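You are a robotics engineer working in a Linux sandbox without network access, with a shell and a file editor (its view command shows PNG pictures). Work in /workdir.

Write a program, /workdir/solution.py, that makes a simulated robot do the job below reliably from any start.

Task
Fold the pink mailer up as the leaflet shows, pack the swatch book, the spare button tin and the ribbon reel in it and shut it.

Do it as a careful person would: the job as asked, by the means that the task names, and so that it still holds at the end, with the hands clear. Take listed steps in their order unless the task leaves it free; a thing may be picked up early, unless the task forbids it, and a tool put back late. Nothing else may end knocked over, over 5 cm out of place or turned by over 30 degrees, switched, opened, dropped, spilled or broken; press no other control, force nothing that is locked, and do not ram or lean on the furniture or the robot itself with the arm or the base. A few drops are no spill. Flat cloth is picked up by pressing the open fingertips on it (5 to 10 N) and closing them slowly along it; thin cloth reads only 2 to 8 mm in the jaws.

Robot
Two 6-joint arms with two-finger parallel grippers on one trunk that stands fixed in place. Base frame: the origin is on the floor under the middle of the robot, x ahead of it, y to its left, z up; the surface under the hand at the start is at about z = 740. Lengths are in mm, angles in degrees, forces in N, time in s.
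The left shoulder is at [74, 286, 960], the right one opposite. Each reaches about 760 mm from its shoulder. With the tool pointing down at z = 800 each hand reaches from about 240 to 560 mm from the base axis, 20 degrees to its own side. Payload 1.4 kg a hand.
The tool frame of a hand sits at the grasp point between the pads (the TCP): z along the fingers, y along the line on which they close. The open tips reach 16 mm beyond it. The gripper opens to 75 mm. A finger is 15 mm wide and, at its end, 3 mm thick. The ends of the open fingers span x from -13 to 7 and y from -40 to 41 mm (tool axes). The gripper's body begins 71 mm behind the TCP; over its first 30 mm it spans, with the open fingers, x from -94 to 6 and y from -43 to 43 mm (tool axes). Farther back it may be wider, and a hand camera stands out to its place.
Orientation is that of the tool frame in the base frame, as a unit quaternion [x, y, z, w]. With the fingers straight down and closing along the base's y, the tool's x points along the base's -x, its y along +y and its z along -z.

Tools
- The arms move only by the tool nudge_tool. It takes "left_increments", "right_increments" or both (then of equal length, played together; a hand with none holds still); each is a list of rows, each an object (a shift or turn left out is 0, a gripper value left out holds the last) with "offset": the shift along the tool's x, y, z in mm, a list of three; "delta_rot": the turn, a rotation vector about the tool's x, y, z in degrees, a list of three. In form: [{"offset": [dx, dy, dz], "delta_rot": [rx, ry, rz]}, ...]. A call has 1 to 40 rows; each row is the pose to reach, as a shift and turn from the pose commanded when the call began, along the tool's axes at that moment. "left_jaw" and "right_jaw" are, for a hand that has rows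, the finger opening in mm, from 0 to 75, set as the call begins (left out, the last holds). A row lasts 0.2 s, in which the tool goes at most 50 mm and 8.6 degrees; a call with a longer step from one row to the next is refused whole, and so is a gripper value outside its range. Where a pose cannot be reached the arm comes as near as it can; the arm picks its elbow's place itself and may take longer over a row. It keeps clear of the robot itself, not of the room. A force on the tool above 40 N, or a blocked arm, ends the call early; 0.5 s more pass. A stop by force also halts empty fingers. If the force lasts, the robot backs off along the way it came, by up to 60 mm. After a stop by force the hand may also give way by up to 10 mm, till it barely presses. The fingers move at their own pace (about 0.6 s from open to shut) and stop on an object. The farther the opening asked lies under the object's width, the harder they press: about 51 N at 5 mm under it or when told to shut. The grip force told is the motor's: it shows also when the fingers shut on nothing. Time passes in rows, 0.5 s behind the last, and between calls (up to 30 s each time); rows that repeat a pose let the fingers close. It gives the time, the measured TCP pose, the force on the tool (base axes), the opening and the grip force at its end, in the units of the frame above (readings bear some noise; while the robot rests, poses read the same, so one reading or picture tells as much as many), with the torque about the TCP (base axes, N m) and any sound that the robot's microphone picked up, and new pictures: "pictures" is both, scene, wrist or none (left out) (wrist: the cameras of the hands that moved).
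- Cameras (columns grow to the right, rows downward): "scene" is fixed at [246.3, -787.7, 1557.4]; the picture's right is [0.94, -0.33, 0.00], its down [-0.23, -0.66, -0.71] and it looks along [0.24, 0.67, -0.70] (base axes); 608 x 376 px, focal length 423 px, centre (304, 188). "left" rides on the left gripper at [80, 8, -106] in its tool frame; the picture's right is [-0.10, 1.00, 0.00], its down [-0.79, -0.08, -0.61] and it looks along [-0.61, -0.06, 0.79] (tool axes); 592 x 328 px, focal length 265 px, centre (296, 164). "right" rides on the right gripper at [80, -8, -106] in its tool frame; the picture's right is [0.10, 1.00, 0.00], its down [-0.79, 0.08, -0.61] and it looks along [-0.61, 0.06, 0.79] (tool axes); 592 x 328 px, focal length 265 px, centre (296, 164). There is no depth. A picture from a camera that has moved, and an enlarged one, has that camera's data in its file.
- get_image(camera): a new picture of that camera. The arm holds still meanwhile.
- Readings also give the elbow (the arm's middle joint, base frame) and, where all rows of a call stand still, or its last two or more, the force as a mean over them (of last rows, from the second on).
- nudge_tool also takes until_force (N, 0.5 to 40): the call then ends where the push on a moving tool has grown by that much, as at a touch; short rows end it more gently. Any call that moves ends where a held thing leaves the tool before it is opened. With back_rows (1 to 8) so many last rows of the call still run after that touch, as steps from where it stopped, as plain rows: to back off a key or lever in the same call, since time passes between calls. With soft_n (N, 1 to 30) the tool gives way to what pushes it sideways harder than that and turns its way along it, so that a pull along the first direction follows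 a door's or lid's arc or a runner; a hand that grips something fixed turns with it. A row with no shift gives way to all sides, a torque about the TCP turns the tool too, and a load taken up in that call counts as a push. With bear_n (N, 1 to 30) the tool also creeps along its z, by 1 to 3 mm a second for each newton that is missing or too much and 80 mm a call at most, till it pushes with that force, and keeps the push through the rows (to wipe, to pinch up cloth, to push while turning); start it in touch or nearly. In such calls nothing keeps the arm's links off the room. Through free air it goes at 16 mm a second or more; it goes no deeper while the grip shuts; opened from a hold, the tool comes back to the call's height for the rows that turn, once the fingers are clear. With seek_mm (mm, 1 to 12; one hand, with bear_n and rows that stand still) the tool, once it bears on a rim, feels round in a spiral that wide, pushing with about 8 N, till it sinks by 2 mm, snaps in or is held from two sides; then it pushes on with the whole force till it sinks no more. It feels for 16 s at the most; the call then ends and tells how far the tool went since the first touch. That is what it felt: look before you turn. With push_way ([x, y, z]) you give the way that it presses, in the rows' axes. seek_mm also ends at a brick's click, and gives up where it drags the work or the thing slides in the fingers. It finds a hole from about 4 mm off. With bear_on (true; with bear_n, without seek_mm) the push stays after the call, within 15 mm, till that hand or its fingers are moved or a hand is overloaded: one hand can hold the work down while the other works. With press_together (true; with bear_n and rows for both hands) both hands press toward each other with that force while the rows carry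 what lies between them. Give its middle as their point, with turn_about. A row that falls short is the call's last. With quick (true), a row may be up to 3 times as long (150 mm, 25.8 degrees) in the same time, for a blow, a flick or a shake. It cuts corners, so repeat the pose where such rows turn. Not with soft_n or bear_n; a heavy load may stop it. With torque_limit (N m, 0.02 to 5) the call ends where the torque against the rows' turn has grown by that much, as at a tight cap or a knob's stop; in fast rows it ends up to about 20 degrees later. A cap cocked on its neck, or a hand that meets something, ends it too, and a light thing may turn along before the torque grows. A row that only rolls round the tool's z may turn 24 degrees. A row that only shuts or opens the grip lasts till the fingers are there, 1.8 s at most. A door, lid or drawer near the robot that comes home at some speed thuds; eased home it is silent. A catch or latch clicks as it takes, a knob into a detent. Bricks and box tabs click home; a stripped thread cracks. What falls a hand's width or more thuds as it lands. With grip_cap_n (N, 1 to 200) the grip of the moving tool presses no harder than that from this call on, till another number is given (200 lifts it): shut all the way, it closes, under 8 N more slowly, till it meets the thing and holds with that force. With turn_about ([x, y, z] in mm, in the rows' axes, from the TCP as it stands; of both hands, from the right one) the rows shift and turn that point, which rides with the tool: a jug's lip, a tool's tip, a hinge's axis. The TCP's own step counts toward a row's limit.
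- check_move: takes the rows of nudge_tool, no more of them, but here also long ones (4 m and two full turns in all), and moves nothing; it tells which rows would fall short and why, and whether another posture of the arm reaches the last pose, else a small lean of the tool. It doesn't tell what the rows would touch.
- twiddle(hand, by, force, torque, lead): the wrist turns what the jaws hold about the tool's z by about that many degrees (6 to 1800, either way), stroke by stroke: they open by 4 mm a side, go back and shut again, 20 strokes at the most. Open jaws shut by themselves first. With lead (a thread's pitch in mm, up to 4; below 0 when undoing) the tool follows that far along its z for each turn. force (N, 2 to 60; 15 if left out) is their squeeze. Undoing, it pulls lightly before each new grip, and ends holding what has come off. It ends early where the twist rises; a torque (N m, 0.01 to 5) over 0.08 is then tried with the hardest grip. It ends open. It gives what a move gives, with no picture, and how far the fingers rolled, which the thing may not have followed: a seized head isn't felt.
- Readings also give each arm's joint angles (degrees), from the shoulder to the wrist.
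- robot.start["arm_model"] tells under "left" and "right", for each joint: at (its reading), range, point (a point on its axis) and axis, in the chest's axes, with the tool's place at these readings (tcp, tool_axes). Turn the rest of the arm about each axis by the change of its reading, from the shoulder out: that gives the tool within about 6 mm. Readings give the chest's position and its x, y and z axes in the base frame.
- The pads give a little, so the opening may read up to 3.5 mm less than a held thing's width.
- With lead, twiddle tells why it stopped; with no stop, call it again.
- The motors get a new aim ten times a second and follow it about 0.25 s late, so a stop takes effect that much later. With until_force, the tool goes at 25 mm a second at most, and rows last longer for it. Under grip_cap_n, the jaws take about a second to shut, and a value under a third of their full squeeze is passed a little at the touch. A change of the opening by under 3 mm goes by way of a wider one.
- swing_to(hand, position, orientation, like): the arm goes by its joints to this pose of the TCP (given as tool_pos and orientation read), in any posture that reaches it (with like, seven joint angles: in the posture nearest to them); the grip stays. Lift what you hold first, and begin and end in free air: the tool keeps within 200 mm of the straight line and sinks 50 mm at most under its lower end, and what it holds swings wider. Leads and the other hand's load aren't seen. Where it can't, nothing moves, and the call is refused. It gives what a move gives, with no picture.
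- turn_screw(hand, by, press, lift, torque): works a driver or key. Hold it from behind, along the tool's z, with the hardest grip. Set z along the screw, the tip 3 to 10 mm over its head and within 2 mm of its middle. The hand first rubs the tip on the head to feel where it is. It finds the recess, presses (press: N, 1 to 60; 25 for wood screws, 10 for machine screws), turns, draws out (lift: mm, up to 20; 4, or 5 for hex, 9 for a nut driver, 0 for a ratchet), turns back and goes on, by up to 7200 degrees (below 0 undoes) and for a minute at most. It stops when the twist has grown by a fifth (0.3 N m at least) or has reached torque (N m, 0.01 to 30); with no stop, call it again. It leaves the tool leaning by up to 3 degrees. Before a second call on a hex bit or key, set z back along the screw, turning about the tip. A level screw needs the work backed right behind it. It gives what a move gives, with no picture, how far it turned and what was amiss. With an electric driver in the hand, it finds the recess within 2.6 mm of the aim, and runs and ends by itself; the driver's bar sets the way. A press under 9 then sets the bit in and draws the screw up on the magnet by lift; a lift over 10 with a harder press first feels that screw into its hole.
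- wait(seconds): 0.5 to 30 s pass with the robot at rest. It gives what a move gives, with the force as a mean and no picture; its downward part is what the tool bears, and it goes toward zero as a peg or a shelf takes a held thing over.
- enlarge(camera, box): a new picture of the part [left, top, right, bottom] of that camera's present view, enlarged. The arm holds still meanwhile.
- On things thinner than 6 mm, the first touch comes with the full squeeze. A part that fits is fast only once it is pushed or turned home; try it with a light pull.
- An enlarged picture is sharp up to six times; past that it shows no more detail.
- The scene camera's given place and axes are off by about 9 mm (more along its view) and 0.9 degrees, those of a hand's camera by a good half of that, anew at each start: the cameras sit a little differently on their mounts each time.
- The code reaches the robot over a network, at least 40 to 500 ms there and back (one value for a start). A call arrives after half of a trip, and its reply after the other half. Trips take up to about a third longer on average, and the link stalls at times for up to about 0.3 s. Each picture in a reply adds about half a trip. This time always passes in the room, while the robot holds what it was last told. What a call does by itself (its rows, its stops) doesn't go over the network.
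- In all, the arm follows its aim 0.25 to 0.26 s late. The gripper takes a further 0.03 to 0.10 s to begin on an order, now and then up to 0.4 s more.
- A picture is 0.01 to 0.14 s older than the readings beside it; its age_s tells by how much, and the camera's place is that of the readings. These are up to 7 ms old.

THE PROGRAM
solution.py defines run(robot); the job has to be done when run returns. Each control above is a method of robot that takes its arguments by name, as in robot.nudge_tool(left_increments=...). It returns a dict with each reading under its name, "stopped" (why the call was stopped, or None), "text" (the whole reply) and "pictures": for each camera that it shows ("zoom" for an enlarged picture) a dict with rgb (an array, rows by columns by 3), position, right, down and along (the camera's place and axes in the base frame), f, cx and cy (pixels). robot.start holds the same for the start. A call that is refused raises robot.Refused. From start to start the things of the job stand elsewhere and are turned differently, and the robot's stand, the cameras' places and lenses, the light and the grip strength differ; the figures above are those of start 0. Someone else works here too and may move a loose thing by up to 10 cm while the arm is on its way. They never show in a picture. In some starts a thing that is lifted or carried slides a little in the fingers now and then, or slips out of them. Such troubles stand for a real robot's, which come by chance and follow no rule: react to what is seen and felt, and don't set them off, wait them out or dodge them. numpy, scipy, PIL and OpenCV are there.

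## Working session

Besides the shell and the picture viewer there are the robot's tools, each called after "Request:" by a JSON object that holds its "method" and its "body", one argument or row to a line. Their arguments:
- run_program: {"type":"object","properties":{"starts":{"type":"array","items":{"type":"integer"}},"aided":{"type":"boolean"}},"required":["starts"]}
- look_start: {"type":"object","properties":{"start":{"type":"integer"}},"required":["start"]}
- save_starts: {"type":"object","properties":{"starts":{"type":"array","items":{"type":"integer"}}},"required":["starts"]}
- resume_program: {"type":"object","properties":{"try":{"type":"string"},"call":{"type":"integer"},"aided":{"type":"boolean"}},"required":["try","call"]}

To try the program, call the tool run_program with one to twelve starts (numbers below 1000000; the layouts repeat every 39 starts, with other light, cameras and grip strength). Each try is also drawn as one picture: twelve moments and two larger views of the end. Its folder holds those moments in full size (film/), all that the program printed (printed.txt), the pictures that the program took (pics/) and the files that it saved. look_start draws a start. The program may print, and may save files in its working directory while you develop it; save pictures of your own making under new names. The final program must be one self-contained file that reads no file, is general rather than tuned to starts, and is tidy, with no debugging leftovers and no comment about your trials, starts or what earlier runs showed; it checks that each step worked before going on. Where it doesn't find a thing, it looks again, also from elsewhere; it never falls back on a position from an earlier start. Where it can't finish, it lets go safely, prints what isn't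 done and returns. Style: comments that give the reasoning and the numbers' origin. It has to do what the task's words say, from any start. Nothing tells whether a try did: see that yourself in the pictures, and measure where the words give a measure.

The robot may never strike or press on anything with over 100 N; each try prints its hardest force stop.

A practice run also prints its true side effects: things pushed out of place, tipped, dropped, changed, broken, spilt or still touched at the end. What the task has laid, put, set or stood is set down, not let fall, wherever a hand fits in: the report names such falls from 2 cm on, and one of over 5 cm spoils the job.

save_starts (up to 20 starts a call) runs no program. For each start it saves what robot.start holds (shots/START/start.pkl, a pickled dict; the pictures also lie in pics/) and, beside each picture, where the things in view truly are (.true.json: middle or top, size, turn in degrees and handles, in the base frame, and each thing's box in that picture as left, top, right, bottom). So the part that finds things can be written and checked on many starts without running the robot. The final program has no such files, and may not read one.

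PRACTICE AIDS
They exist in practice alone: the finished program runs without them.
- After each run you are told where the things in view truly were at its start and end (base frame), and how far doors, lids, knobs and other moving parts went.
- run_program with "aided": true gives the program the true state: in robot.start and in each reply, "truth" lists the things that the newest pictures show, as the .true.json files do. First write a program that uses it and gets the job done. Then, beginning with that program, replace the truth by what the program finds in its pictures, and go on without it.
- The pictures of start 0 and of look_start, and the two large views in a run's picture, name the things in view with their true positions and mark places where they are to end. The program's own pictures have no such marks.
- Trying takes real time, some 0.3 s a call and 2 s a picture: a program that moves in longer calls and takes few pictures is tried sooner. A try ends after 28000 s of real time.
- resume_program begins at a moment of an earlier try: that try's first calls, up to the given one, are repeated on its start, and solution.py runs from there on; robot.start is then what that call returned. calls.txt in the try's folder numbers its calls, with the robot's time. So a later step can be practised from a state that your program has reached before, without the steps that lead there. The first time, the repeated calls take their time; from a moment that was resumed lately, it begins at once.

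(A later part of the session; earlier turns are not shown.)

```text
truly, at the start (base frame, mm): pink mailer middle [403.0, -35.0, 741.0], turned -67.0 degrees; swatch book middle [444.0, 338.0, 748.0], turned 4.0 degrees; pink mailer inside top [406.0, -33.0, 743.0], turned -67.0 degrees; spare button tin middle [296.0, -288.0, 748.0], turned 21.0 degrees; ribbon reel middle [414.0, -282.0, 748.0], turned -50.0 degrees; pink mailer left wall top middle [336.0, 122.0, 741.0], turned to 0.0 degrees (shut 90.0, open 0.0); pink mailer left inner wall middle [321.0, 158.0, 741.0], turned to 0.0 degrees (shut 90.0, open 0.0); pink mailer left outer wall middle [352.0, 85.0, 741.0], turned to -0.0 degrees (shut 90.0, open 0.0); pink mailer right front ear middle [363.0, -176.0, 741.0], turned to -0.0 degrees (shut 90.0, open 0.0); pink mailer left front ear middle [273.0, 36.0, 741.0], turned to -0.0 degrees (shut 90.0, open 0.0); pink mailer right inner wall middle [484.0, -227.0, 741.0], turned to 0.0 degrees (shut 90.0, open 0.0); pink mailer right wall top middle [469.0, -191.0, 741.0], turned to 0.0 degrees (shut 90.0, open 0.0); pink mailer left back ear middle [442.0, 107.0, 741.0], turned to 0.0 degrees (shut 90.0, open 0.0); pink mailer right outer wall middle [453.0, -154.0, 741.0], turned to -0.0 degrees (shut 90.0, open 0.0); pink mailer front wall middle [317.0, -71.0, 741.0], turned to -0.0 degrees (shut 90.0, open 0.0); pink mailer back wall middle [488.0, 2.0, 741.0], turned to -0.0 degrees (shut 90.0, open 0.0)
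truly, at the end (base frame, mm): pink mailer middle [356.0, -41.0, 741.0], turned -51.0 degrees; pink mailer right wall top middle [413.0, -111.0, 815.0], turned to 81.8 degrees (shut 90.0, open 0.0); pink mailer right outer wall middle [415.0, -114.0, 778.0], turned to 89.7 degrees (shut 90.0, open 0.0); pink mailer right inner wall middle [410.0, -108.0, 780.0], turned to 97.6 degrees (shut 90.0, open 0.0); pink mailer right lid wing middle [409.0, -103.0, 785.0], turned to 91.6 degrees (shut 90.0, open 0.0); pink mailer front wall middle [312.0, -76.0, 778.0], turned to 89.3 degrees (shut 90.0, open 0.0); pink mailer tuck flap middle [314.0, -74.0, 777.0], turned to 88.3 degrees (shut 90.0, open 0.0); pink mailer lid middle [357.0, -41.0, 812.0], turned to 91.4 degrees (shut 90.0, open 0.0); pink mailer left wall top middle [300.0, 30.0, 815.0], turned to 83.0 degrees (shut 90.0, open 0.0); pink mailer left outer wall middle [298.0, 32.0, 778.0], turned to 89.7 degrees (shut 90.0, open 0.0); pink mailer left inner wall middle [303.0, 27.0, 779.0], turned to 96.4 degrees (shut 90.0, open 0.0); pink mailer left lid wing middle [307.0, 24.0, 785.0], turned to 92.2 degrees (shut 90.0, open 0.0); pink mailer back wall middle [400.0, -6.0, 778.0], turned to 91.0 degrees (shut 90.0, open 0.0)
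truly, parts that move: pink mailer left wall top turns from 90 (shut) to 0 (open) degrees: 0 at the start, -0.1 to 99.4 on the way, 83 at the end; pink mailer left inner wall turns from 90 (shut) to 0 (open) degrees: 0 at the start, 0 to 105.8 on the way, 96.4 at the end; pink mailer left outer wall turns from 90 (shut) to 0 (open) degrees: -0 at the start, -0.2 to 90.3 on the way, 89.7 at the end; pink mailer right front ear turns from 90 (shut) to 0 (open) degrees: -0 at the start, -33.9 to 172 on the way, 89.5 at the end; pink mailer left front ear turns from 90 (shut) to 0 (open) degrees: -0 at the start, -33.9 to 171.9 on the way, 89.5 at the end; pink mailer right inner wall turns from 90 (shut) to 0 (open) degrees: 0 at the start, -0.1 to 109.4 on the way, 97.6 at the end; pink mailer right wall top turns from 90 (shut) to 0 (open) degrees: 0 at the start, 0 to 99.2 on the way, 81.8 at the end; pink mailer left back ear turns from 90 (shut) to 0 (open) degrees: 0 at the start, -43 to 172 on the way, 89.5 at the end
The mailer is folded, packed and shut.

start 219: the program ran to its end; ended at 1376 s after 624 calls; force stops 0; side effects: none; picture: runs/082_start219/film.png
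truly, at the start (base frame, mm): pink mailer middle [439.0, 136.0, 741.0], turned -174.0 degrees; swatch book middle [332.0, 355.0, 748.0], turned -39.0 degrees; pink mailer inside top [439.0, 132.0, 743.0], turned -174.0 degrees; spare button tin middle [335.0, -294.0, 748.0], turned 151.0 degrees; ribbon reel middle [574.0, -188.0, 748.0], turned -143.0 degrees; pink mailer right lid wing middle [348.0, -58.0, 741.0], turned to 0.0 degrees (shut 90.0, open 0.0); pink mailer right back ear middle [333.0, 34.0, 741.0], turned to 0.0 degrees (shut 90.0, open 0.0); pink mailer tuck flap middle [466.0, -135.0, 741.0], turned to -0.0 degrees (shut 90.0, open 0.0); pink mailer lid middle [457.0, -47.0, 741.0], turned to -0.0 degrees (shut 90.0, open 0.0); pink mailer right front ear middle [315.0, 216.0, 741.0], turned to -0.0 degrees (shut 90.0, open 0.0); pink mailer right outer wall middle [310.0, 124.0, 741.0], turned to -0.0 degrees (shut 90.0, open 0.0); pink mailer right wall top middle [270.0, 120.0, 741.0], turned to -0.0 degrees (shut 90.0, open 0.0); pink mailer right inner wall middle [231.0, 116.0, 741.0], turned to -0.0 degrees (shut 90.0, open 0.0); pink mailer back wall middle [448.0, 44.0, 741.0], turned to -0.0 degrees (shut 90.0, open 0.0); pink mailer front wall middle [430.0, 229.0, 741.0], turned to 0.0 degrees (shut 90.0, open 0.0); pink mailer left lid wing middle [566.0, -36.0, 741.0], turned to 0.0 degrees (shut 90.0, open 0.0)
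truly, at the end (base frame, mm): pink mailer right front ear middle [379.0, -135.0, 777.0], turned to 89.5 degrees (shut 90.0, open 0.0); pink mailer right wall top middle [404.0, -115.0, 815.0], turned to 83.0 degrees (shut 90.0, open 0.0); pink mailer right outer wall middle [406.0, -117.0, 778.0], turned to 89.7 degrees (shut 90.0, open 0.0); pink mailer right inner wall middle [401.0, -112.0, 779.0], turned to 96.4 degrees (shut 90.0, open 0.0); pink mailer right lid wing middle [400.0, -107.0, 785.0], turned to 91.9 degrees (shut 90.0, open 0.0); pink mailer front wall middle [303.0, -80.0, 778.0], turned to 89.3 degrees (shut 90.0, open 0.0); pink mailer tuck flap middle [305.0, -78.0, 777.0], turned to 88.3 degrees (shut 90.0, open 0.0); pink mailer lid middle [347.0, -44.0, 812.0], turned to 91.4 degrees (shut 90.0, open 0.0); pink mailer left wall top middle [291.0, 26.0, 815.0], turned to 81.1 degrees (shut 90.0, open 0.0); pink mailer left outer wall middle [289.0, 28.0, 778.0], turned to 89.7 degrees (shut 90.0, open 0.0); pink mailer left inner wall middle [293.0, 23.0, 780.0], turned to 98.2 degrees (shut 90.0, open 0.0); pink mailer left lid wing middle [298.0, 20.0, 785.0], turned to 91.9 degrees (shut 90.0, open 0.0); pink mailer back wall middle [391.0, -10.0, 778.0], turned to 91.0 degrees (shut 90.0, open 0.0)
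truly, parts that move: pink mailer right lid wing turns from 90 (shut) to 0 (open) degrees: 0 at the start, 0 to 172 on the way, 91.9 at the end; pink mailer right back ear turns from 90 (shut) to 0 (open) degrees: 0 at the start, -34.8 to 172 on the way, 89.5 at the end; pink mailer tuck flap turns from 90 (shut) to 0 (open) degrees: -0 at the start, -0.2 to 119.4 on the way, 88.3 at the end; pink mailer lid turns from 90 (shut) to 0 (open) degrees: -0 at the start, -5.9 to 91.4 on the way, 91.4 at the end; pink mailer right front ear turns from 90 (shut) to 0 (open) degrees: -0 at the start, -40.6 to 172 on the way, 89.5 at the end; pink mailer right outer wall turns from 90 (shut) to 0 (open) degrees: -0 at the start, -0.1 to 90.4 on the way, 89.7 at the end; pink mailer right wall top turns from 90 (shut) to 0 (open) degrees: -0 at the start, -0.1 to 95.2 on the way, 83 at the end; pink mailer right inner wall turns from 90 (shut) to 0 (open) degrees: -0 at the start, -0 to 106.3 on the way, 96.4 at the end
The mailer is folded, packed and shut.

start 223: the program ran to its end; ended at 1167 s after 520 calls; force stops 0; side effects: none; picture: runs/082_start223/film.png
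truly, at the start (base frame, mm): pink mailer middle [415.0, -72.0, 741.0], turned -78.0 degrees; swatch book middle [305.0, 291.0, 748.0], turned -41.0 degrees; pink mailer inside top [419.0, -71.0, 743.0], turned -78.0 degrees; spare button tin middle [347.0, -296.0, 748.0], turned 13.0 degrees; ribbon reel middle [547.0, -382.0, 748.0], turned 130.0 degrees; pink mailer left front ear middle [302.0, 22.0, 741.0], turned to -0.0 degrees (shut 90.0, open 0.0); pink mailer left outer wall middle [389.0, 55.0, 741.0], turned to -0.0 degrees (shut 90.0, open 0.0); pink mailer left wall top middle [380.0, 94.0, 741.0], turned to 0.0 degrees (shut 90.0, open 0.0); pink mailer right front ear middle [350.0, -203.0, 741.0], turned to -0.0 degrees (shut 90.0, open 0.0); pink mailer left inner wall middle [372.0, 133.0, 741.0], turned to 0.0 degrees (shut 90.0, open 0.0); pink mailer front wall middle [325.0, -91.0, 741.0], turned to 0.0 degrees (shut 90.0, open 0.0); pink mailer right wall top middle [451.0, -238.0, 741.0], turned to 0.0 degrees (shut 90.0, open 0.0); pink mailer right outer wall middle [442.0, -199.0, 741.0], turned to -0.0 degrees (shut 90.0, open 0.0); pink mailer right inner wall middle [459.0, -276.0, 741.0], turned to 0.0 degrees (shut 90.0, open 0.0); pink mailer left back ear middle [481.0, 60.0, 741.0], turned to 0.0 degrees (shut 90.0, open 0.0); pink mailer back wall middle [507.0, -53.0, 741.0], turned to -0.0 degrees (shut 90.0, open 0.0)
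truly, at the end (base frame, mm): pink mailer middle [354.0, -45.0, 741.0], turned -50.0 degrees; pink mailer right front ear middle [387.0, -134.0, 777.0], turned to 89.5 degrees (shut 90.0, open 0.0); pink mailer right wall top middle [412.0, -114.0, 815.0], turned to 80.4 degrees (shut 90.0, open 0.0); pink mailer right outer wall middle [414.0, -117.0, 778.0], turned to 89.7 degrees (shut 90.0, open 0.0); pink mailer right inner wall middle [409.0, -111.0, 780.0], turned to 99.0 degrees (shut 90.0, open 0.0); pink mailer right lid wing middle [407.0, -106.0, 785.0], turned to 91.9 degrees (shut 90.0, open 0.0); pink mailer front wall middle [310.0, -81.0, 778.0], turned to 89.3 degrees (shut 90.0, open 0.0); pink mailer tuck flap middle [313.0, -79.0, 777.0], turned to 88.3 degrees (shut 90.0, open 0.0); pink mailer lid middle [354.0, -45.0, 812.0], turned to 91.4 degrees (shut 90.0, open 0.0); leaflet middle [712.0, -440.0, 873.0], turned -88.0 degrees; pink mailer left wall top middle [296.0, 25.0, 815.0], turned to 82.1 degrees (shut 90.0, open 0.0); pink mailer left outer wall middle [294.0, 27.0, 778.0], turned to 89.7 degrees (shut 90.0, open 0.0); pink mailer left lid wing middle [304.0, 19.0, 785.0], turned to 91.8 degrees (shut 90.0, open 0.0); pink mailer left inner wall middle [299.0, 22.0, 779.0], turned to 97.3 degrees (shut 90.0, open 0.0); pink mailer back wall middle [397.0, -9.0, 778.0], turned to 91.0 degrees (shut 90.0, open 0.0)
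truly, parts that move: pink mailer left front ear turns from 90 (shut) to 0 (open) degrees: -0 at the start, -31.6 to 172 on the way, 89.5 at the end; pink mailer left outer wall turns from 90 (shut) to 0 (open) degrees: -0 at the start, -0.2 to 90.4 on the way, 89.7 at the end; pink mailer left wall top turns from 90 (shut) to 0 (open) degrees: 0 at the start, 0 to 95.2 on the way, 82.1 at the end; pink mailer right front ear turns from 90 (shut) to 0 (open) degrees: -0 at the start, -31.6 to 172 on the way, 89.5 at the end; pink mailer left inner wall turns from 90 (shut) to 0 (open) degrees: 0 at the start, 0 to 110 on the way, 97.3 at the end; pink mailer front wall turns from 90 (shut) to 0 (open) degrees: 0 at the start, 0 to 148.6 on the way, 89.3 at the end; pink mailer right wall top turns from 90 (shut) to 0 (open) degrees: 0 at the start, -0.1 to 96.5 on the way, 80.4 at the end; pink mailer right outer wall turns from 90 (shut) to 0 (open) degrees: -0 at the start, -0 to 90.4 on the way, 89.7 at the end
The mailer is folded, packed and shut.

start 225: the program ran to its end; ended at 1090 s after 527 calls; force stops 0; side effects: none; picture: runs/082_start225/film.png
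truly, at the start (base frame, mm): pink mailer middle [460.0, 18.0, 741.0], turned -42.0 degrees; swatch book middle [356.0, 301.0, 748.0], turned -101.0 degrees; pink mailer inside top [463.0, 21.0, 743.0], turned -42.0 degrees; spare button tin middle [385.0, -255.0, 748.0], turned 111.0 degrees; ribbon reel middle [491.0, -324.0, 748.0], turned 40.0 degrees; pink mailer left inner wall middle [306.0, 159.0, 741.0], turned to 0.0 degrees (shut 90.0, open 0.0); pink mailer left wall top middle [335.0, 133.0, 741.0], turned to 0.0 degrees (shut 90.0, open 0.0); pink mailer left outer wall middle [364.0, 106.0, 741.0], turned to -0.0 degrees (shut 90.0, open 0.0); pink mailer left front ear middle [314.0, 28.0, 741.0], turned to -0.0 degrees (shut 90.0, open 0.0); pink mailer left back ear middle [437.0, 164.0, 741.0], turned to 0.0 degrees (shut 90.0, open 0.0); pink mailer right front ear middle [484.0, -127.0, 741.0], turned to -0.0 degrees (shut 90.0, open 0.0); pink mailer front wall middle [398.0, -50.0, 741.0], turned to 0.0 degrees (shut 90.0, open 0.0); pink mailer left lid wing middle [504.0, 228.0, 741.0], turned to 0.0 degrees (shut 90.0, open 0.0); pink mailer back wall middle [523.0, 87.0, 741.0], turned to -0.0 degrees (shut 90.0, open 0.0); pink mailer right outer wall middle [556.0, -69.0, 741.0], turned to -0.0 degrees (shut 90.0, open 0.0); pink mailer right wall top middle [586.0, -96.0, 741.0], turned to 0.0 degrees (shut 90.0, open 0.0)
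truly, at the end (base frame, mm): pink mailer middle [369.0, -34.0, 741.0], turned -50.0 degrees; pink mailer right wall top middle [427.0, -104.0, 815.0], turned to 82.8 degrees (shut 90.0, open 0.0); pink mailer right outer wall middle [430.0, -106.0, 778.0], turned to 89.7 degrees (shut 90.0, open 0.0); pink mailer right inner wall middle [425.0, -101.0, 779.0], turned to 96.6 degrees (shut 90.0, open 0.0); pink mailer right lid wing middle [423.0, -96.0, 785.0], turned to 90.9 degrees (shut 90.0, open 0.0); pink mailer front wall middle [326.0, -71.0, 778.0], turned to 89.3 degrees (shut 90.0, open 0.0); pink mailer tuck flap middle [328.0, -69.0, 777.0], turned to 88.3 degrees (shut 90.0, open 0.0); pink mailer lid middle [370.0, -34.0, 812.0], turned to 91.4 degrees (shut 90.0, open 0.0); pink mailer left wall top middle [311.0, 35.0, 815.0], turned to 82.0 degrees (shut 90.0, open 0.0); pink mailer left outer wall middle [309.0, 37.0, 778.0], turned to 89.7 degrees (shut 90.0, open 0.0); pink mailer left lid wing middle [319.0, 29.0, 785.0], turned to 91.6 degrees (shut 90.0, open 0.0); pink mailer left inner wall middle [314.0, 32.0, 780.0], turned to 97.4 degrees (shut 90.0, open 0.0); leaflet middle [762.0, -362.0, 873.0], turned -90.0 degrees; pink mailer back wall middle [412.0, 1.0, 778.0], turned to 91.0 degrees (shut 90.0, open 0.0)
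truly, parts that move: pink mailer left inner wall turns from 90 (shut) to 0 (open) degrees: 0 at the start, 0 to 109.9 on the way, 97.4 at the end; pink mailer left wall top turns from 90 (shut) to 0 (open) degrees: 0 at the start, 0 to 98 on the way, 82 at the end; pink mailer left outer wall turns from 90 (shut) to 0 (open) degrees: -0 at the start, -0.3 to 90.4 on the way, 89.7 at the end; pink mailer left front ear turns from 90 (shut) to 0 (open) degrees: -0 at the start, -29.2 to 170.7 on the way, 89.5 at the end; pink mailer left back ear turns from 90 (shut) to 0 (open) degrees: 0 at the start, -35.6 to 171.9 on the way, 89.5 at the end; pink mailer right front ear turns from 90 (shut) to 0 (open) degrees: -0 at the start, -29.2 to 170.1 on the way, 89.5 at the end; pink mailer front wall turns from 90 (shut) to 0 (open) degrees: 0 at the start, 0 to 147.9 on the way, 89.3 at the end; pink mailer left lid wing turns from 90 (shut) to 0 (open) degrees: 0 at the start, 0 to 172 on the way, 91.6 at the end
The mailer is folded, packed and shut.
```

View /workdir/runs/082_start197/film.png

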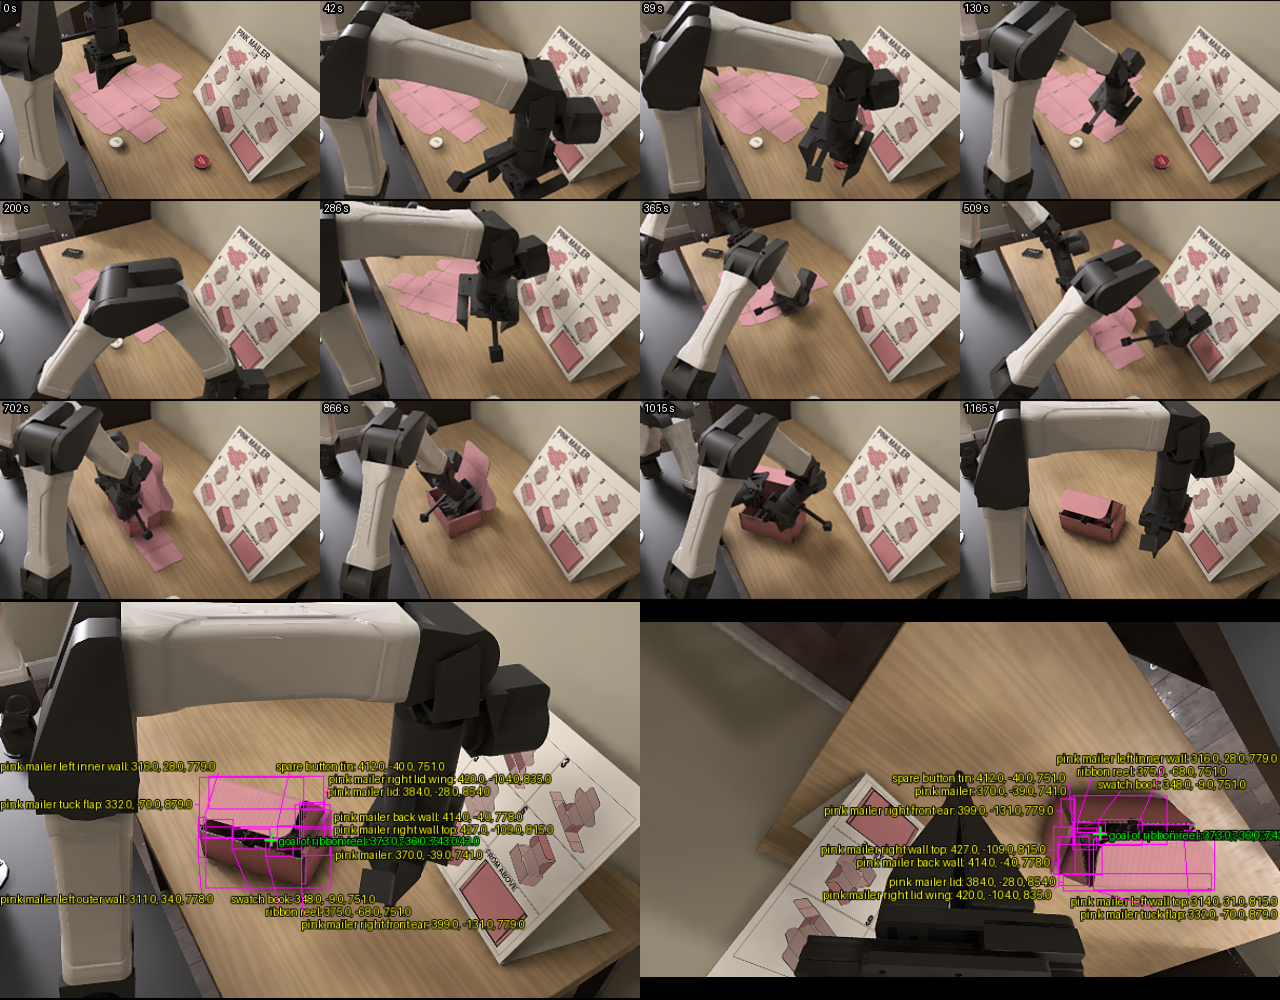

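View /workdir/runs/082_start201/film.png

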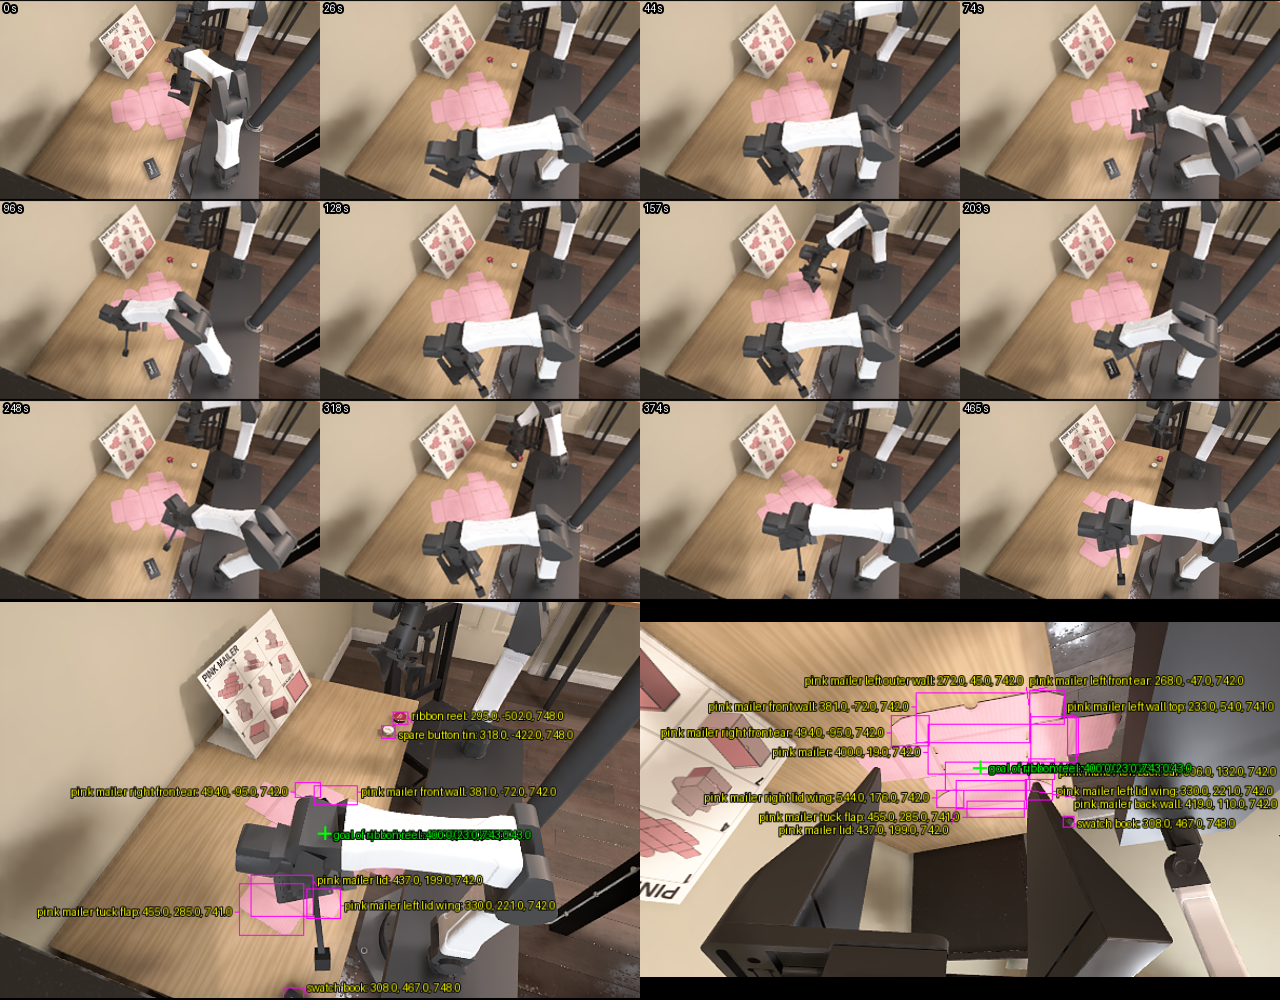

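```bash
cd /workdir; wc -l src/*.py; cat src/i_job.py; cat src/h_push.py
```

```text
    92 src/a_geom.py
   196 src/b_arm.py
   151 src/c_motion.py
    62 src/d_blank.py
   260 src/e1_vision.py
   193 src/e2_calibrate.py
   127 src/e3_things.py
    87 src/e4_look.py
   611 src/f_ops.py
   280 src/g_items.py
   172 src/h_push.py
    45 src/i_job.py
  2276 total


# ---------------------------------------------------------------- the job

class Job(Pusher):
    def steps(self):
        """The leaflet's order. The things go in before the lid's flaps are folded, which would overhang the tray."""
        return [("clear the table", self.prepare),
                ("push the blank into place", self.push_into_place),
                ("raise the back wall", self.fold_back),
                ("raise the front wall", self.fold_front),
                ("turn the mailer round", self.bring_round),
                ("fold and lock the side walls", self.fold_sides),
                ("pack the three things", self.pack_all),
                ("fold the lid's wings and tuck flap", self.fold_flaps),
                ("shut the lid", self.shut)]

    def prepare(self):
        views = self.calibrate()
        self.plan_places(views)
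        self.find_things(views)
        self.clear_table()

    def let_go(self):
        """Set down what is carried, take any push off, and lift both hands clear."""
        for arm in self.arms.values():
            with contextlib.suppress(Trouble, self.robot.Refused):
                if arm.load:
                    self.put_back(arm.load)
                self.move(arm, arm.pose, step=7)
                self.back_off(arm)
                self.rise(arm, 150)


def run(robot):
    job = Job(robot)
    steps = job.steps()
    for number, (_, step) in enumerate(steps):
        try:
            step()
        except Exception as trouble:        # whatever went wrong, the hands are to end clear
            job.let_go()
            print(f"Stopped, because {trouble}. Not done:", "; ".join(name for name, _ in steps[number:]))
            return
    print("The mailer is folded, packed and shut.")


# ---------------------------------------------------------------- pushing the flat blank into place

FIRST_SLACK = np.array([13, 25, 5])         # mm and degrees by which the blank may miss its first place
STROKE_STEP, STROKE_STEPS = 18, 12


def place_of(box):
    return np.array([box[0, 3], box[1, 3], rotvec(box)[2]])


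def moved(places, points):
    """Points of the blank (as complex numbers) when it lies at these places (x, y, yaw)."""
    return places[..., 0] + 1j * places[..., 1] + points * np.exp(1j * np.radians(places[..., 2]))


def plane(points):
    return np.stack([points.real, points.imag, np.full(points.shape, TABLE)], -1)


def make_strokes():
    """Pushes square to the blank's straight edges: the finger's path, and the blank's shift and turn on the way.

    A sheet that is pushed at r from the middle of its area turns by (r x f) / c^2 for each mm that it goes,
    where c is the mean distance of its area from that middle.
    """
    area = (np.argwhere(PANEL_MAP > 0) - 640) @ [0.5, 0.5j]
    middle = area.mean()
    spread = np.abs(area - middle).mean()
    contacts, fingers, shifts, turns = [], [], [], []
    for point, out in zip(RIM[:, :2] @ [1, 1j], RIM_OUT[:, :2] @ [1, 1j]):
        card = panel_at(plane(point + out * np.array([-2 - 13j, -2 + 13j, 3 - 17j, 3 + 17j, 3, 26 - 17j, 26 + 17j]))) > 0
        if card[:2].all() and not card[2:].any() and all(abs(point - other) > 26 for other in contacts):
            contacts.append(point)
            spin = ((point - middle).conjugate() * -out).imag / spread ** 2 + 1e-9
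            pole = middle - 1j * out / spin
            turn = np.exp(1j * np.sign(spin) * STROKE_STEP * np.arange(STROKE_STEPS + 1) / abs(point - pole))
            fingers.append(np.r_[point + 16 * out, pole + (point + 5 * out - pole) * turn[1:]])
            shifts.append(pole * (1 - turn[1:]))
            turns.append(np.angle(turn[1:], deg=True))
    return np.array(fingers), np.array(shifts), np.array(turns)


class PushPlanner:
    """Searches for the fewest strokes of one finger that bring the blank to its first place."""

    def __init__(self, table, things, goal, arms):
        self.goal = goal
        self.fingers, self.shifts, self.turns = make_strokes()
        loose = np.min([thing.gap(GRID) for thing in things], axis=0)
        far = GRID[..., 0] > 300            # nearer than this, what is not table is the air beyond its edge
        room = np.minimum(np.minimum(np.where(far, table, 99), loose + 8), GRID[..., 0] - 128)
        self.low = np.array([250, -200, -180])
        self.cell = np.array([8, 8, 3])
        places = np.stack(np.mgrid[250:600:8, -200:400:8, -180:180:3], -1)
        self.room = np.full(places.shape[:-1], 99.)
        for point in OUTLINE[::6, :2] @ [1, 1j]:
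            self.room = np.minimum(self.room, look_up(room, plane(moved(places, point))))
        # A hand gets its fingertips down to the table within 585 mm of its shoulder, leaning by 30 degrees at most.
        x, y = GRID[..., 0], GRID[..., 1]
        self.reach = {arm: (np.hypot(x - 60, y - 300 * arm.side) < 585) & (x > 245) & (arm.side * y > -130)
                      & (arm.side * y < arm.wall - 90) & (table > np.where(far, 55, 14)) & (loose > 35) for arm in arms}

    def cells(self, places):
        places = np.concatenate([places[..., :2], wrap(places[..., 2:])], -1)
        cells = np.clip(np.round((places - self.low) / self.cell), 0, np.array(self.room.shape) - 1).astype(int)
        return np.ravel_multi_index(np.moveaxis(cells, -1, 0), self.room.shape)

    def off(self, places):
        """How far places are from the first place, in units of its slack."""
        gap = places - self.goal
        return np.abs(np.concatenate([gap[..., :2], wrap(gap[..., 2:])], -1)) / FIRST_SLACK

    def effort(self, arm, paths):
        """What a stroke up to each point of these paths costs this hand: about 1, or inf if it is out of reach.

        A finger that is pushed straight away from its shoulder may dig into the table, so that costs more.
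        """
        outward = (unit(paths[..., :1, :2] - [60, 300 * arm.side]) * unit(paths[..., 1:2, :2] - paths[..., :1, :2])).sum(-1)
        cost = 1 + 5 * np.maximum(outward - 0.6, 0) - arm.side * paths[..., :1, 1] / 1e4
        return np.where(np.logical_and.accumulate(look_up(self.reach[arm], paths), -1)[..., 1:], cost, np.inf)

    def first_stroke(self, place, shunned):
        """The best plan's first stroke, at none of the shunned contacts: the contact, the hand and the finger's path."""
        least = min(self.room.flat[self.cells(place)] - 4, 14)
        places, costs, firsts, best = place[None], np.zeros(1), None, (np.inf, None)
        reached = np.full(self.room.size, np.inf)
        for _ in range(14):
            here = places[:, None, None]
            shift = moved(here, self.shifts)
            after = np.stack([shift.real, shift.imag, here[..., 2] + self.turns], -1)
            cells, fingers = self.cells(after), plane(moved(here, self.fingers))
            room = self.room.flat[cells]
            hands = np.array([self.effort(arm, fingers) for arm in self.reach])
            cost = costs[:, None, None] + hands.min(0) + np.cumsum(0.02 + 0.012 * np.maximum(30 - room, 0), -1)
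            if firsts is None:
                start, cost[0, shunned] = (hands[:, 0], fingers[0]), np.inf
            chosen = np.argwhere(np.logical_and.accumulate(room > least, -1) & (cost < reached[cells]))
            firsts = chosen[:, 1:] if firsts is None else firsts[chosen[:, 0]]
            places, costs, cells = (table[tuple(chosen.T)] for table in (after, cost, cells))
            off = self.off(places)
            final = np.where(off.max(1) < 0.6, costs + off.max(1), np.inf)
            if len(final) and final.min() < best[0]:
                best = final.min(), firsts[final.argmin()]
            if not len(final) or best[0] < costs.min() + 1:
                break
            # Keep the most promising plans, but only one in each neighbourhood, so that detours stay among them.
            order = np.argsort(costs + np.linalg.norm(off * FIRST_SLACK / [90, 90, 22], axis=1))
            order = order[np.sort(np.unique(np.round(places[order] / [24, 24, 7]) @ [1, 1e2, 1e4], return_index=True)[1])]
            places, costs, firsts = (table[order[:1200]] for table in (places, costs, firsts))
            reached[cells[order[:1200]]] = costs
        if best[1] is None:
            raise Trouble("there is no room to push the mailer to where it can be folded")
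        (hands, fingers), (contact, last) = start, best[1]
        return contact, list(self.reach)[hands[:, contact, last].argmin()], fingers[contact, :last + 2]


class Pusher(Packer):
    def stroke(self, arm, path):
        """Slide the shut fingertips along the table; 3 N keep them down although the arm's height is 2 mm in doubt."""
        x, y = path[:, :2].mean(0) - [60, 300 * arm.side]
        bearing, inward, ways = math.degrees(math.atan2(y, x)), -unit([x, y]), unit(np.diff(path, axis=0))

        def merit(choice):
            hands = [hand_pose(point, *choice) for point in (path[0], path[-1])]
            room = min(arm.room(shifted(hand, up * EZ)) for hand in hands for up in (0, 45))
            # Where friction bends the soft wrist so that the fingertips dig in, they stick like a pushed stick.
            sinking = [arm.softness(arm.solve(hand)[0])[2] for hand in hands]
            digging = max(give @ way / give[2] for give, way in zip(sinking, ways[[0, -1]]))
            return (min(room, 12) - np.linalg.norm(choice[1]) / 8 - abs(choice[0] - bearing) / 100
                    - 12 * max(digging - 0.3, 0))

        style = max(((bearing + turn, lean * inward + ahead * ways.mean(0)[:2]) for turn in (-90, -45, 0, 45, 90)
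                     for lean in (-10, 0, 12, 22, 32) for ahead in (0, 15)), key=merit)
        hands = [hand_pose(point, *style) for point in path]
        self.swing(arm, shifted(hands[0], 45 * EZ), jaw=0)
        self.move(arm, shifted(hands[0], 10 * EZ))
        self.move(arm, (hands[0], -3 * EZ), *((hand, 2 * way - 3 * EZ) for hand, way in zip(hands[1:], ways)),
                  (shifted(hands[-1], 3 * EZ - 7 * ways[-1]), 0 * EZ), shifted(hands[-1], 22 * EZ - 9 * ways[-1]), step=9)
        self.rise(arm, 45)

    def watch(self, arm):
        self.swing(arm, hand_pose([330, 290 * arm.side, 970], -60 * arm.side, (-8, 24 * arm.side)), jaw=75, rest=2)

    def find_flat(self):
        """Both hands watch the flat blank from its sides."""
        views = [self.picture(arm) for arm in self.arms.values()]
        fit = Fit(views, match_blank(views)[0], {}, {"box": (15, 5), "camera": (0.2, 1)}, (14, 8, 4, 3, 3))
        if fit.met.sum() < 200 or fit.share < 0.7:
            raise Trouble("the mailer does not lie flat where the hands can see it")
        self.box = fit.box

    def push_into_place(self):
        planner = PushPlanner(self.table, self.things, self.first, self.arms.values())
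        for arm in self.arms.values():
            self.watch(arm)
        self.find_flat()
        shunned = []
        for _ in range(30):
            before = self.box
            if planner.off(place_of(before)).max() < 1:
                return
            contact, arm, path = planner.first_stroke(place_of(before), shunned)
            try:
                self.stroke(arm, path)
            except Stopped:
                self.back_off(arm)
            self.watch(arm)
            self.find_flat()
            shunned = shunned + [contact] if sum(distance(before, self.box)) < 5 else []
        raise Trouble("the mailer could not be pushed to where it can be folded")
```

```bash
cd /workdir; ls runs/082_start201/pics | tail -12; tail -30 runs/082_start201/calls.txt | tr '\n' ';'; echo; ls runs/082_start197/pics | tail -40 | tr '\n' ' '; cat src/e1_vision.py
```

```text
200_left.json
200_left.png
201_right.json
201_right.png
208_left.json
208_left.png
209_right.json
209_right.png
216_left.json
216_left.png
217_right.json
217_right.png
156 394.2 s nudge_tool;157 394.6 s get_image;158 395.3 s get_image;159 400.1 s nudge_tool;160 401.4 s nudge_tool;161 405.2 s nudge_tool;162 406.3 s nudge_tool;163 410.7 s nudge_tool;164 411.1 s get_image;165 411.8 s get_image;166 416.8 s nudge_tool;167 418.2 s nudge_tool;168 421.9 s nudge_tool;169 423.1 s nudge_tool;170 427.5 s nudge_tool;171 427.9 s get_image;172 428.5 s get_image;173 437.3 s nudge_tool;174 438.7 s nudge_tool;175 446.3 s nudge_tool;176 447.4 s nudge_tool;177 455.4 s nudge_tool;178 455.8 s get_image;179 456.4 s get_image;180 458.1 s nudge_tool;181 459.6 s nudge_tool;182 460.8 s nudge_tool;183 461.9 s nudge_tool;184 463.2 s nudge_tool;185 464.4 s nudge_tool;
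515_left.json 515_left.png 516_zoom.json 516_zoom.png 522_left.json 522_left.png 523_zoom.json 523_zoom.png 527_left.json 527_left.png 528_zoom.json 528_zoom.png 538_left.json 538_left.png 539_zoom.json 539_zoom.png 544_left.json 544_left.png 545_zoom.json 545_zoom.png 563_left.json 563_left.png 564_zoom.json 564_zoom.png 578_left.json 578_left.png 579_zoom.json 579_zoom.png 592_left.json 592_left.png 593_zoom.json 593_zoom.png 607_left.json 607_left.png 608_zoom.json 608_zoom.png 621_left.json 621_left.png 622_zoom.json 622_zoom.png 

# ---------------------------------------------------------------- pictures

CELL = 4                                    # mm of the table in one cell of a view from above
GRID = np.stack(np.meshgrid(np.arange(100., 900, CELL), np.arange(-660., 720, CELL), TABLE, indexing="ij"), -1)[:, :, 0]


WOOD = np.array([174, 140, 102.])           # the table's colour in a picture that has no colour cast


def pinkness(rgb):
    """About 0.11 on the card and 0 on wood or anything grey."""
    return (rgb[..., 0] + rgb[..., 2] - 2 * rgb[..., 1]) / (rgb.sum(-1) + 30)


def blueness(rgb):
    """About -0.14 on the wood and 0 on the card, also where the red channel is burnt out."""
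    return (rgb[..., 2] - rgb[..., 1]) / (rgb[..., 2] + rgb[..., 1] + 20)


class View:
    """A picture, and the camera's pose by the present knowledge of the arm's errors."""

    def __init__(self, picture, arm=None):
        self.rgb = picture["rgb"].astype(np.float32)
        self.focal, self.centre = picture["f"], np.array([picture["cx"], picture["cy"]]) - 0.5
        self.camera = pose(np.c_[picture["right"], picture["down"], picture["along"]], picture["position"])
        self.arm, self.classes = arm, None
        self.open = np.ones(self.rgb.shape[:2], np.float32)         # 1 where the own hand is not in the way
        if arm:
            self.q, self.way = arm.q.copy(), arm.way.copy()
            self.update()
            self.mask_hand(arm.opening / 2)
            self.balance(arm.gains)

    def balance(self, gains):
        """Take a colour cast out. Where red is burnt out it is guessed from green, between the wood's and the card's."""
        burnt = self.rgb[..., 0] > 250
        self.rgb = self.rgb * np.float32(gains)
        self.rgb[..., 0] = np.maximum(self.rgb[..., 0], 1.3 * burnt * self.rgb[..., 1])
        self.rgb = np.minimum(self.rgb, 255)

    def update(self):
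        self.hand = true_pose(self.arm.side, self.q, self.arm.errors, self.way)
        self.camera = self.hand @ camera_mount(self.arm.side, self.arm.errors)

    def mask_hand(self, half):
        """Each finger is a wedge that is 24 mm thick and 86 mm wide where it meets the gripper's body."""
        hulls = [[(x, sign * (half + y), z) for z, back, thick in ((TIP + 4, -9, 7), (-68, -84, 30))
                  for x in (back, 10) for y in (-4, thick)] for sign in (1, -1)]
        hulls.append([(x, y, z) for x in (-94, 8) for y in (-50, 50) for z in (-62, -95)])
        for hull in hulls:
            corners = self.project(apply(self.hand, hull))
            cv2.fillConvexPoly(self.open, cv2.convexHull(np.round(corners).astype(np.int32)), 0)

    def project(self, points):
        local = apply(inverse(self.camera), points)
        return np.where(local[..., 2:] > 1, local[..., :2] / np.maximum(local[..., 2:], 1) * self.focal + self.centre, -99)

    def sample(self, image, points):
        """An image's values at a table of points in the room; 0 outside the picture."""
        return cv2.remap(image, self.project(points).astype(np.float32), None, cv2.INTER_LINEAR)

    def evidence(self):
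        """For each pixel 1 on card, -1 on wood and 0 on anything else."""
        rgb = cv2.blur(self.rgb, (3, 3))
        pink, blue, lit = pinkness(rgb), blueness(rgb), rgb[..., 1] > 45
        card = lit & (pink < 0.24) & ((pink > 0.06) | (pink > 0.02) & (blue > -0.04) & (rgb[..., 1] > 190))
        wood = lit & (pink < 0.045) & (blue < -0.07)
        return self.open * (card.astype(np.float32) - wood)


def table_colour(wood):
    """The usual colour among these pixels of wood. The darker ones are shadow, or a wooden floor."""
    if len(wood) < 50:
        return WOOD
    return np.median(wood[wood[:, 1] > 0.65 * np.percentile(wood[:, 1], 90)], axis=0)


def colour_gains(views):
    """The factors for red, green and blue that give the table its own colour in these pictures of one camera."""
    zone = GRID[40:115, 60:270]
    rgb = np.concatenate([view.sample(view.rgb * view.open[..., None], zone).reshape(-1, 3) for view in views])
    usual = table_colour(rgb[(blueness(rgb) < -0.08) & (rgb[:, 1] > 70) & (rgb[:, 0] < 245)])
    return WOOD / WOOD[1] * usual[1] / usual


# ---------------------------------------------------------------- finding the mailer in pictures

def draw_blank(scale, size, yaw=0):
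    """The flat blank with each panel's number (from 1), at `scale` mm a cell, its origin in the middle."""
    image = np.zeros((2 * size + 1, 2 * size + 1), np.uint8)
    for number, panel in enumerate(PANELS.values(), 1):
        corners = panel.outline @ rot([0, 0, yaw])[:2, :2].T / scale + size
        cv2.fillPoly(image, [np.round(corners[:, ::-1] * 16).astype(np.int32)], number, shift=4)
    return image


PANEL_MAP = draw_blank(0.5, 640)


def panel_at(points):
    cells = np.clip(np.round(points[..., :2] * 2) + 640, 0, 1280).astype(int)
    return PANEL_MAP[cells[..., 0], cells[..., 1]]


def make_rim(step=4):
    """Points on all panels' outlines: panel number, place, outward direction, and the panel beyond (0: none)."""
    rim = []
    for number, panel in enumerate(PANELS.values(), 1):
        for start, end in zip(panel.outline, np.roll(panel.outline, -1, axis=0)):
            count = int(np.linalg.norm(end - start) / step)
            way = unit(end - start)
            rim += [(number, *(start + (end - start) * (k + 0.5) / count), 0, way[1], -way[0], 0) for k in range(count)]
    rim = np.array(rim)
    return rim[:, 0].astype(int), rim[:, 1:4], rim[:, 4:], panel_at(rim[:, 1:4] + rim[:, 4:]).astype(int)


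RIM_PANEL, RIM, RIM_OUT, RIM_NEXT = make_rim()
RIM_CUT = RIM_NEXT == 0
OUTLINE = RIM[RIM_CUT & (panel_at(RIM + 7 * RIM_OUT) == 0)]


def carried_by(hinge):
    """Which points of the rim turn with this hinge."""
    def hangs_on(name):
        return name is not None and (name == hinge or hangs_on(PANELS[name].parent))

    return np.array([False] + [hangs_on(name) for name in PANELS])[RIM_PANEL]


CARRIED = {name: carried_by(name) for name in HINGES}


def match_blank(views, yaws=range(-180, 180, 5)):
    """Where the flat blank fits best into these views of the table, and the share of it that they bear out."""
    seen = np.array([view.sample(view.evidence(), GRID) for view in views])
    size, best = 90, (-1, None)
    evidence = np.pad(seen.sum(0) / np.maximum(np.abs(seen).sum(0), 1), size)
    for yaw in yaws:
        card = (draw_blank(CELL, size, yaw) > 0).astype(np.float32)
        pattern = 2 * card - cv2.dilate(card, np.ones((21, 21)))            # card inside, 40 mm of table round it
        _, score, _, (column, row) = cv2.minMaxLoc(cv2.matchTemplate(evidence, pattern, cv2.TM_CCORR))
        if score / np.abs(pattern).sum() > best[0]:
            best = score / np.abs(pattern).sum(), box_pose(*GRID[row, column, :2], yaw)
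    return best[1], best[0]


def card_depth(frames, eye, points):
    """How far along each line from the eye (0) through a point (1) the first card lies; inf if there is none."""
    depth = np.full(points.shape[:-1], np.inf)
    for number, frame in enumerate(frames, 1):
        start = (eye - frame[:3, 3]) @ frame[:3, :3]
        rays = (points - eye) @ frame[:3, :3]
        share = -start[2] / np.where(rays[..., 2] == 0, 1e-9, rays[..., 2])
        hit = (share > 0) & (share < depth) & (panel_at(start + share[..., None] * rays) == number)
        depth[hit] = share[hit]
    return depth


def placed_panels(box, angles):
    return np.array([box @ frame for frame in panel_frames(angles).values()])


def rim_seen(view, frames, index=slice(None)):
    """Points of the rim on the faces that look to the camera: place, outward direction as seen, mm a pixel, and the
    step from the card's middle to that face."""
    eye, own = view.camera[:3, 3], frames[RIM_PANEL[index] - 1]
    points = np.einsum("nij,nj->ni", own[:, :3, :3], RIM[index]) + own[:, :3, 3]
    outward, normal = np.einsum("nij,nj->ni", own[:, :3, :3], RIM_OUT[index]), own[:, :3, 2]
    face = normal * np.sign(((eye - points) * normal).sum(1))[:, None] * CARD / 2
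    points += face
    across = unit(np.cross(np.cross(normal, outward), points - eye))
    across *= np.sign((across * outward).sum(1))[:, None]
    return points, across, np.linalg.norm(points - eye, axis=1)[:, None] / view.focal, (face, outward)


def trace_edges(view, pink, frames, reach):
    """Look for the pink faces' edges within `reach` pixels of where the model has them.

    Gives the numbers of the rim's points that should show, their places, the direction of the search (scaled
    to pixels a mm), by how many pixels the edge lies farther out, and whether there was one.
    """
    eye = view.camera[:3, 3]
    points, across, pixel, (face, outward) = rim_seen(view, frames)
    cut_width = -2 * (face * across).sum(1) / pixel[:, 0]
    before, inside, outside, lower = card_depth(
        frames, eye, np.array([points, points - 3 * pixel * across, points + 5 * pixel * across,
                               points - 2 * face + 0.5 * outward]))
    # An edge shows against the room, or against more card if the grey corrugation of the cut lies between.
    shows = (before > 0.99) & (inside < np.inf) & ((outside == np.inf) | RIM_CUT & (cut_width > 1.5) & (lower > 1))
    shows &= view.sample(view.open, points[:, None] + (pixel * across)[:, None] * [[-4], [4]]).min(1) > 0.99
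    index = np.flatnonzero(shows)
    if not len(index):
        return index, points[index], across[index], np.zeros(0), np.zeros(0, bool)
    steps = np.arange(-reach - 5, reach + 5.1, 0.5)
    line = points[index, None] + (pixel * across)[index, None] * steps[:, None]
    values, light = view.sample(pink, line), view.sample(view.rgb[..., 1] * view.open, line)
    fall = values[:, 8:-12] - values[:, 12:-8]
    # What is dark right behind an edge is a hand in front of the card; what is dark before it is not card.
    lit = (light[:, 20:] > 0.35 * light[:, 6:-14]) & (light[:, 6:-14] > 40) & (values[:, 5:-15] > 0.035)
    rating = fall * lit * (1 - 0.3 * np.abs(steps[10:-10]) / reach)
    best, rows = 1 + rating[:, 1:-1].argmax(1), np.arange(len(index))
    early, peak, late = (fall[rows, best + k] for k in (-1, 0, 1))
    offset = steps[10 + best] + np.clip((late - early) / np.maximum(2 * peak - early - late, 1e-6) / 4, -0.25, 0.25)
    return index, points[index], (across / pixel)[index], offset, rating[rows, best] > 0.025


class Fit:
    """The mailer's place, some of its hinges and the cameras' poses, drawn onto the edges in the pictures.

    `loose` is how well the place (mm, deg), the cameras (deg, mm) and each hinge (deg) are known before.
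    """

    def __init__(self, views, box, angles, loose, reaches):
        hinges = [name for name in loose if name in HINGES]
        sigma = np.r_[np.repeat(loose["box"], (2, 1)), [loose[name] for name in hinges],
                      np.tile(np.repeat(loose["camera"], 3), len(views))]
        first = 3 + len(hinges)
        pinks, stated = [pinkness(view.rgb) for view in views], [view.camera for view in views]
        x = np.zeros(len(sigma))
        self.box, self.angles = box, dict(angles)
        for reach in reaches:
            frames = placed_panels(self.box, self.angles)
            named = dict(zip(PANELS, frames))
            blocks, traced = [], []
            for k, (view, pink) in enumerate(zip(views, pinks)):
                index, points, across, offset, found = trace_edges(view, pink, frames, reach)

                def turning(centre):
                    return np.radians(np.cross(points - centre, across))

                block = np.zeros((len(index), len(sigma)))
                block[:, :3] = np.c_[across[:, :2], turning(self.box[:3, 3])[:, 2]]
                for column, name in enumerate(hinges, 3):
                    frame, panel = named[name], PANELS[name]
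                    block[:, column] = turning(apply(frame, panel.pivot)) @ frame[:3, :3] @ panel.axis * CARRIED[name][index]
                block[:, first + 6 * k:first + 6 * k + 6] = -np.c_[turning(view.camera[:3, 3]), across]
                blocks.append(block)
                traced.append((index, offset, found))
            slopes = np.concatenate(blocks) * sigma
            index, offset, found = map(np.concatenate, zip(*traced))
            step = np.zeros(len(sigma))
            for width in (reach / 2, reach / 4, reach / 6):
                # Neighbouring points share their errors, so each counts as if it were off by 1.5 pixels.
                weight = found / (1 + ((offset - slopes @ step) / max(width, 0.7)) ** 2) / 1.5 ** 2
                information = slopes.T @ (slopes * weight[:, None]) + np.eye(len(sigma))
                step = np.linalg.solve(information, slopes.T @ (weight * offset) - x / sigma)
            x += step * sigma
            self.box = pose(rot([0, 0, x[2]]) @ box[:3, :3], box[:3, 3] + [x[0], x[1], 0])
            self.angles.update({name: angles.get(name, 0) + turn for name, turn in zip(hinges, x[3:])})
            for view, camera, change in zip(views, stated, x[first:].reshape(-1, 6)):
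                view.camera = pose(rot(change[:3]) @ camera[:3, :3], camera[:3, 3] + change[3:])
        self.cameras = [view.camera for view in views]
        for view, camera in zip(views, stated):
            view.camera = camera
        self.covariance = np.linalg.inv(information) * np.outer(sigma, sigma)
        self.met = found & (np.abs(offset - slopes @ step) < 1.2)
        self.share = self.met.sum() / max(len(index), 1)
```

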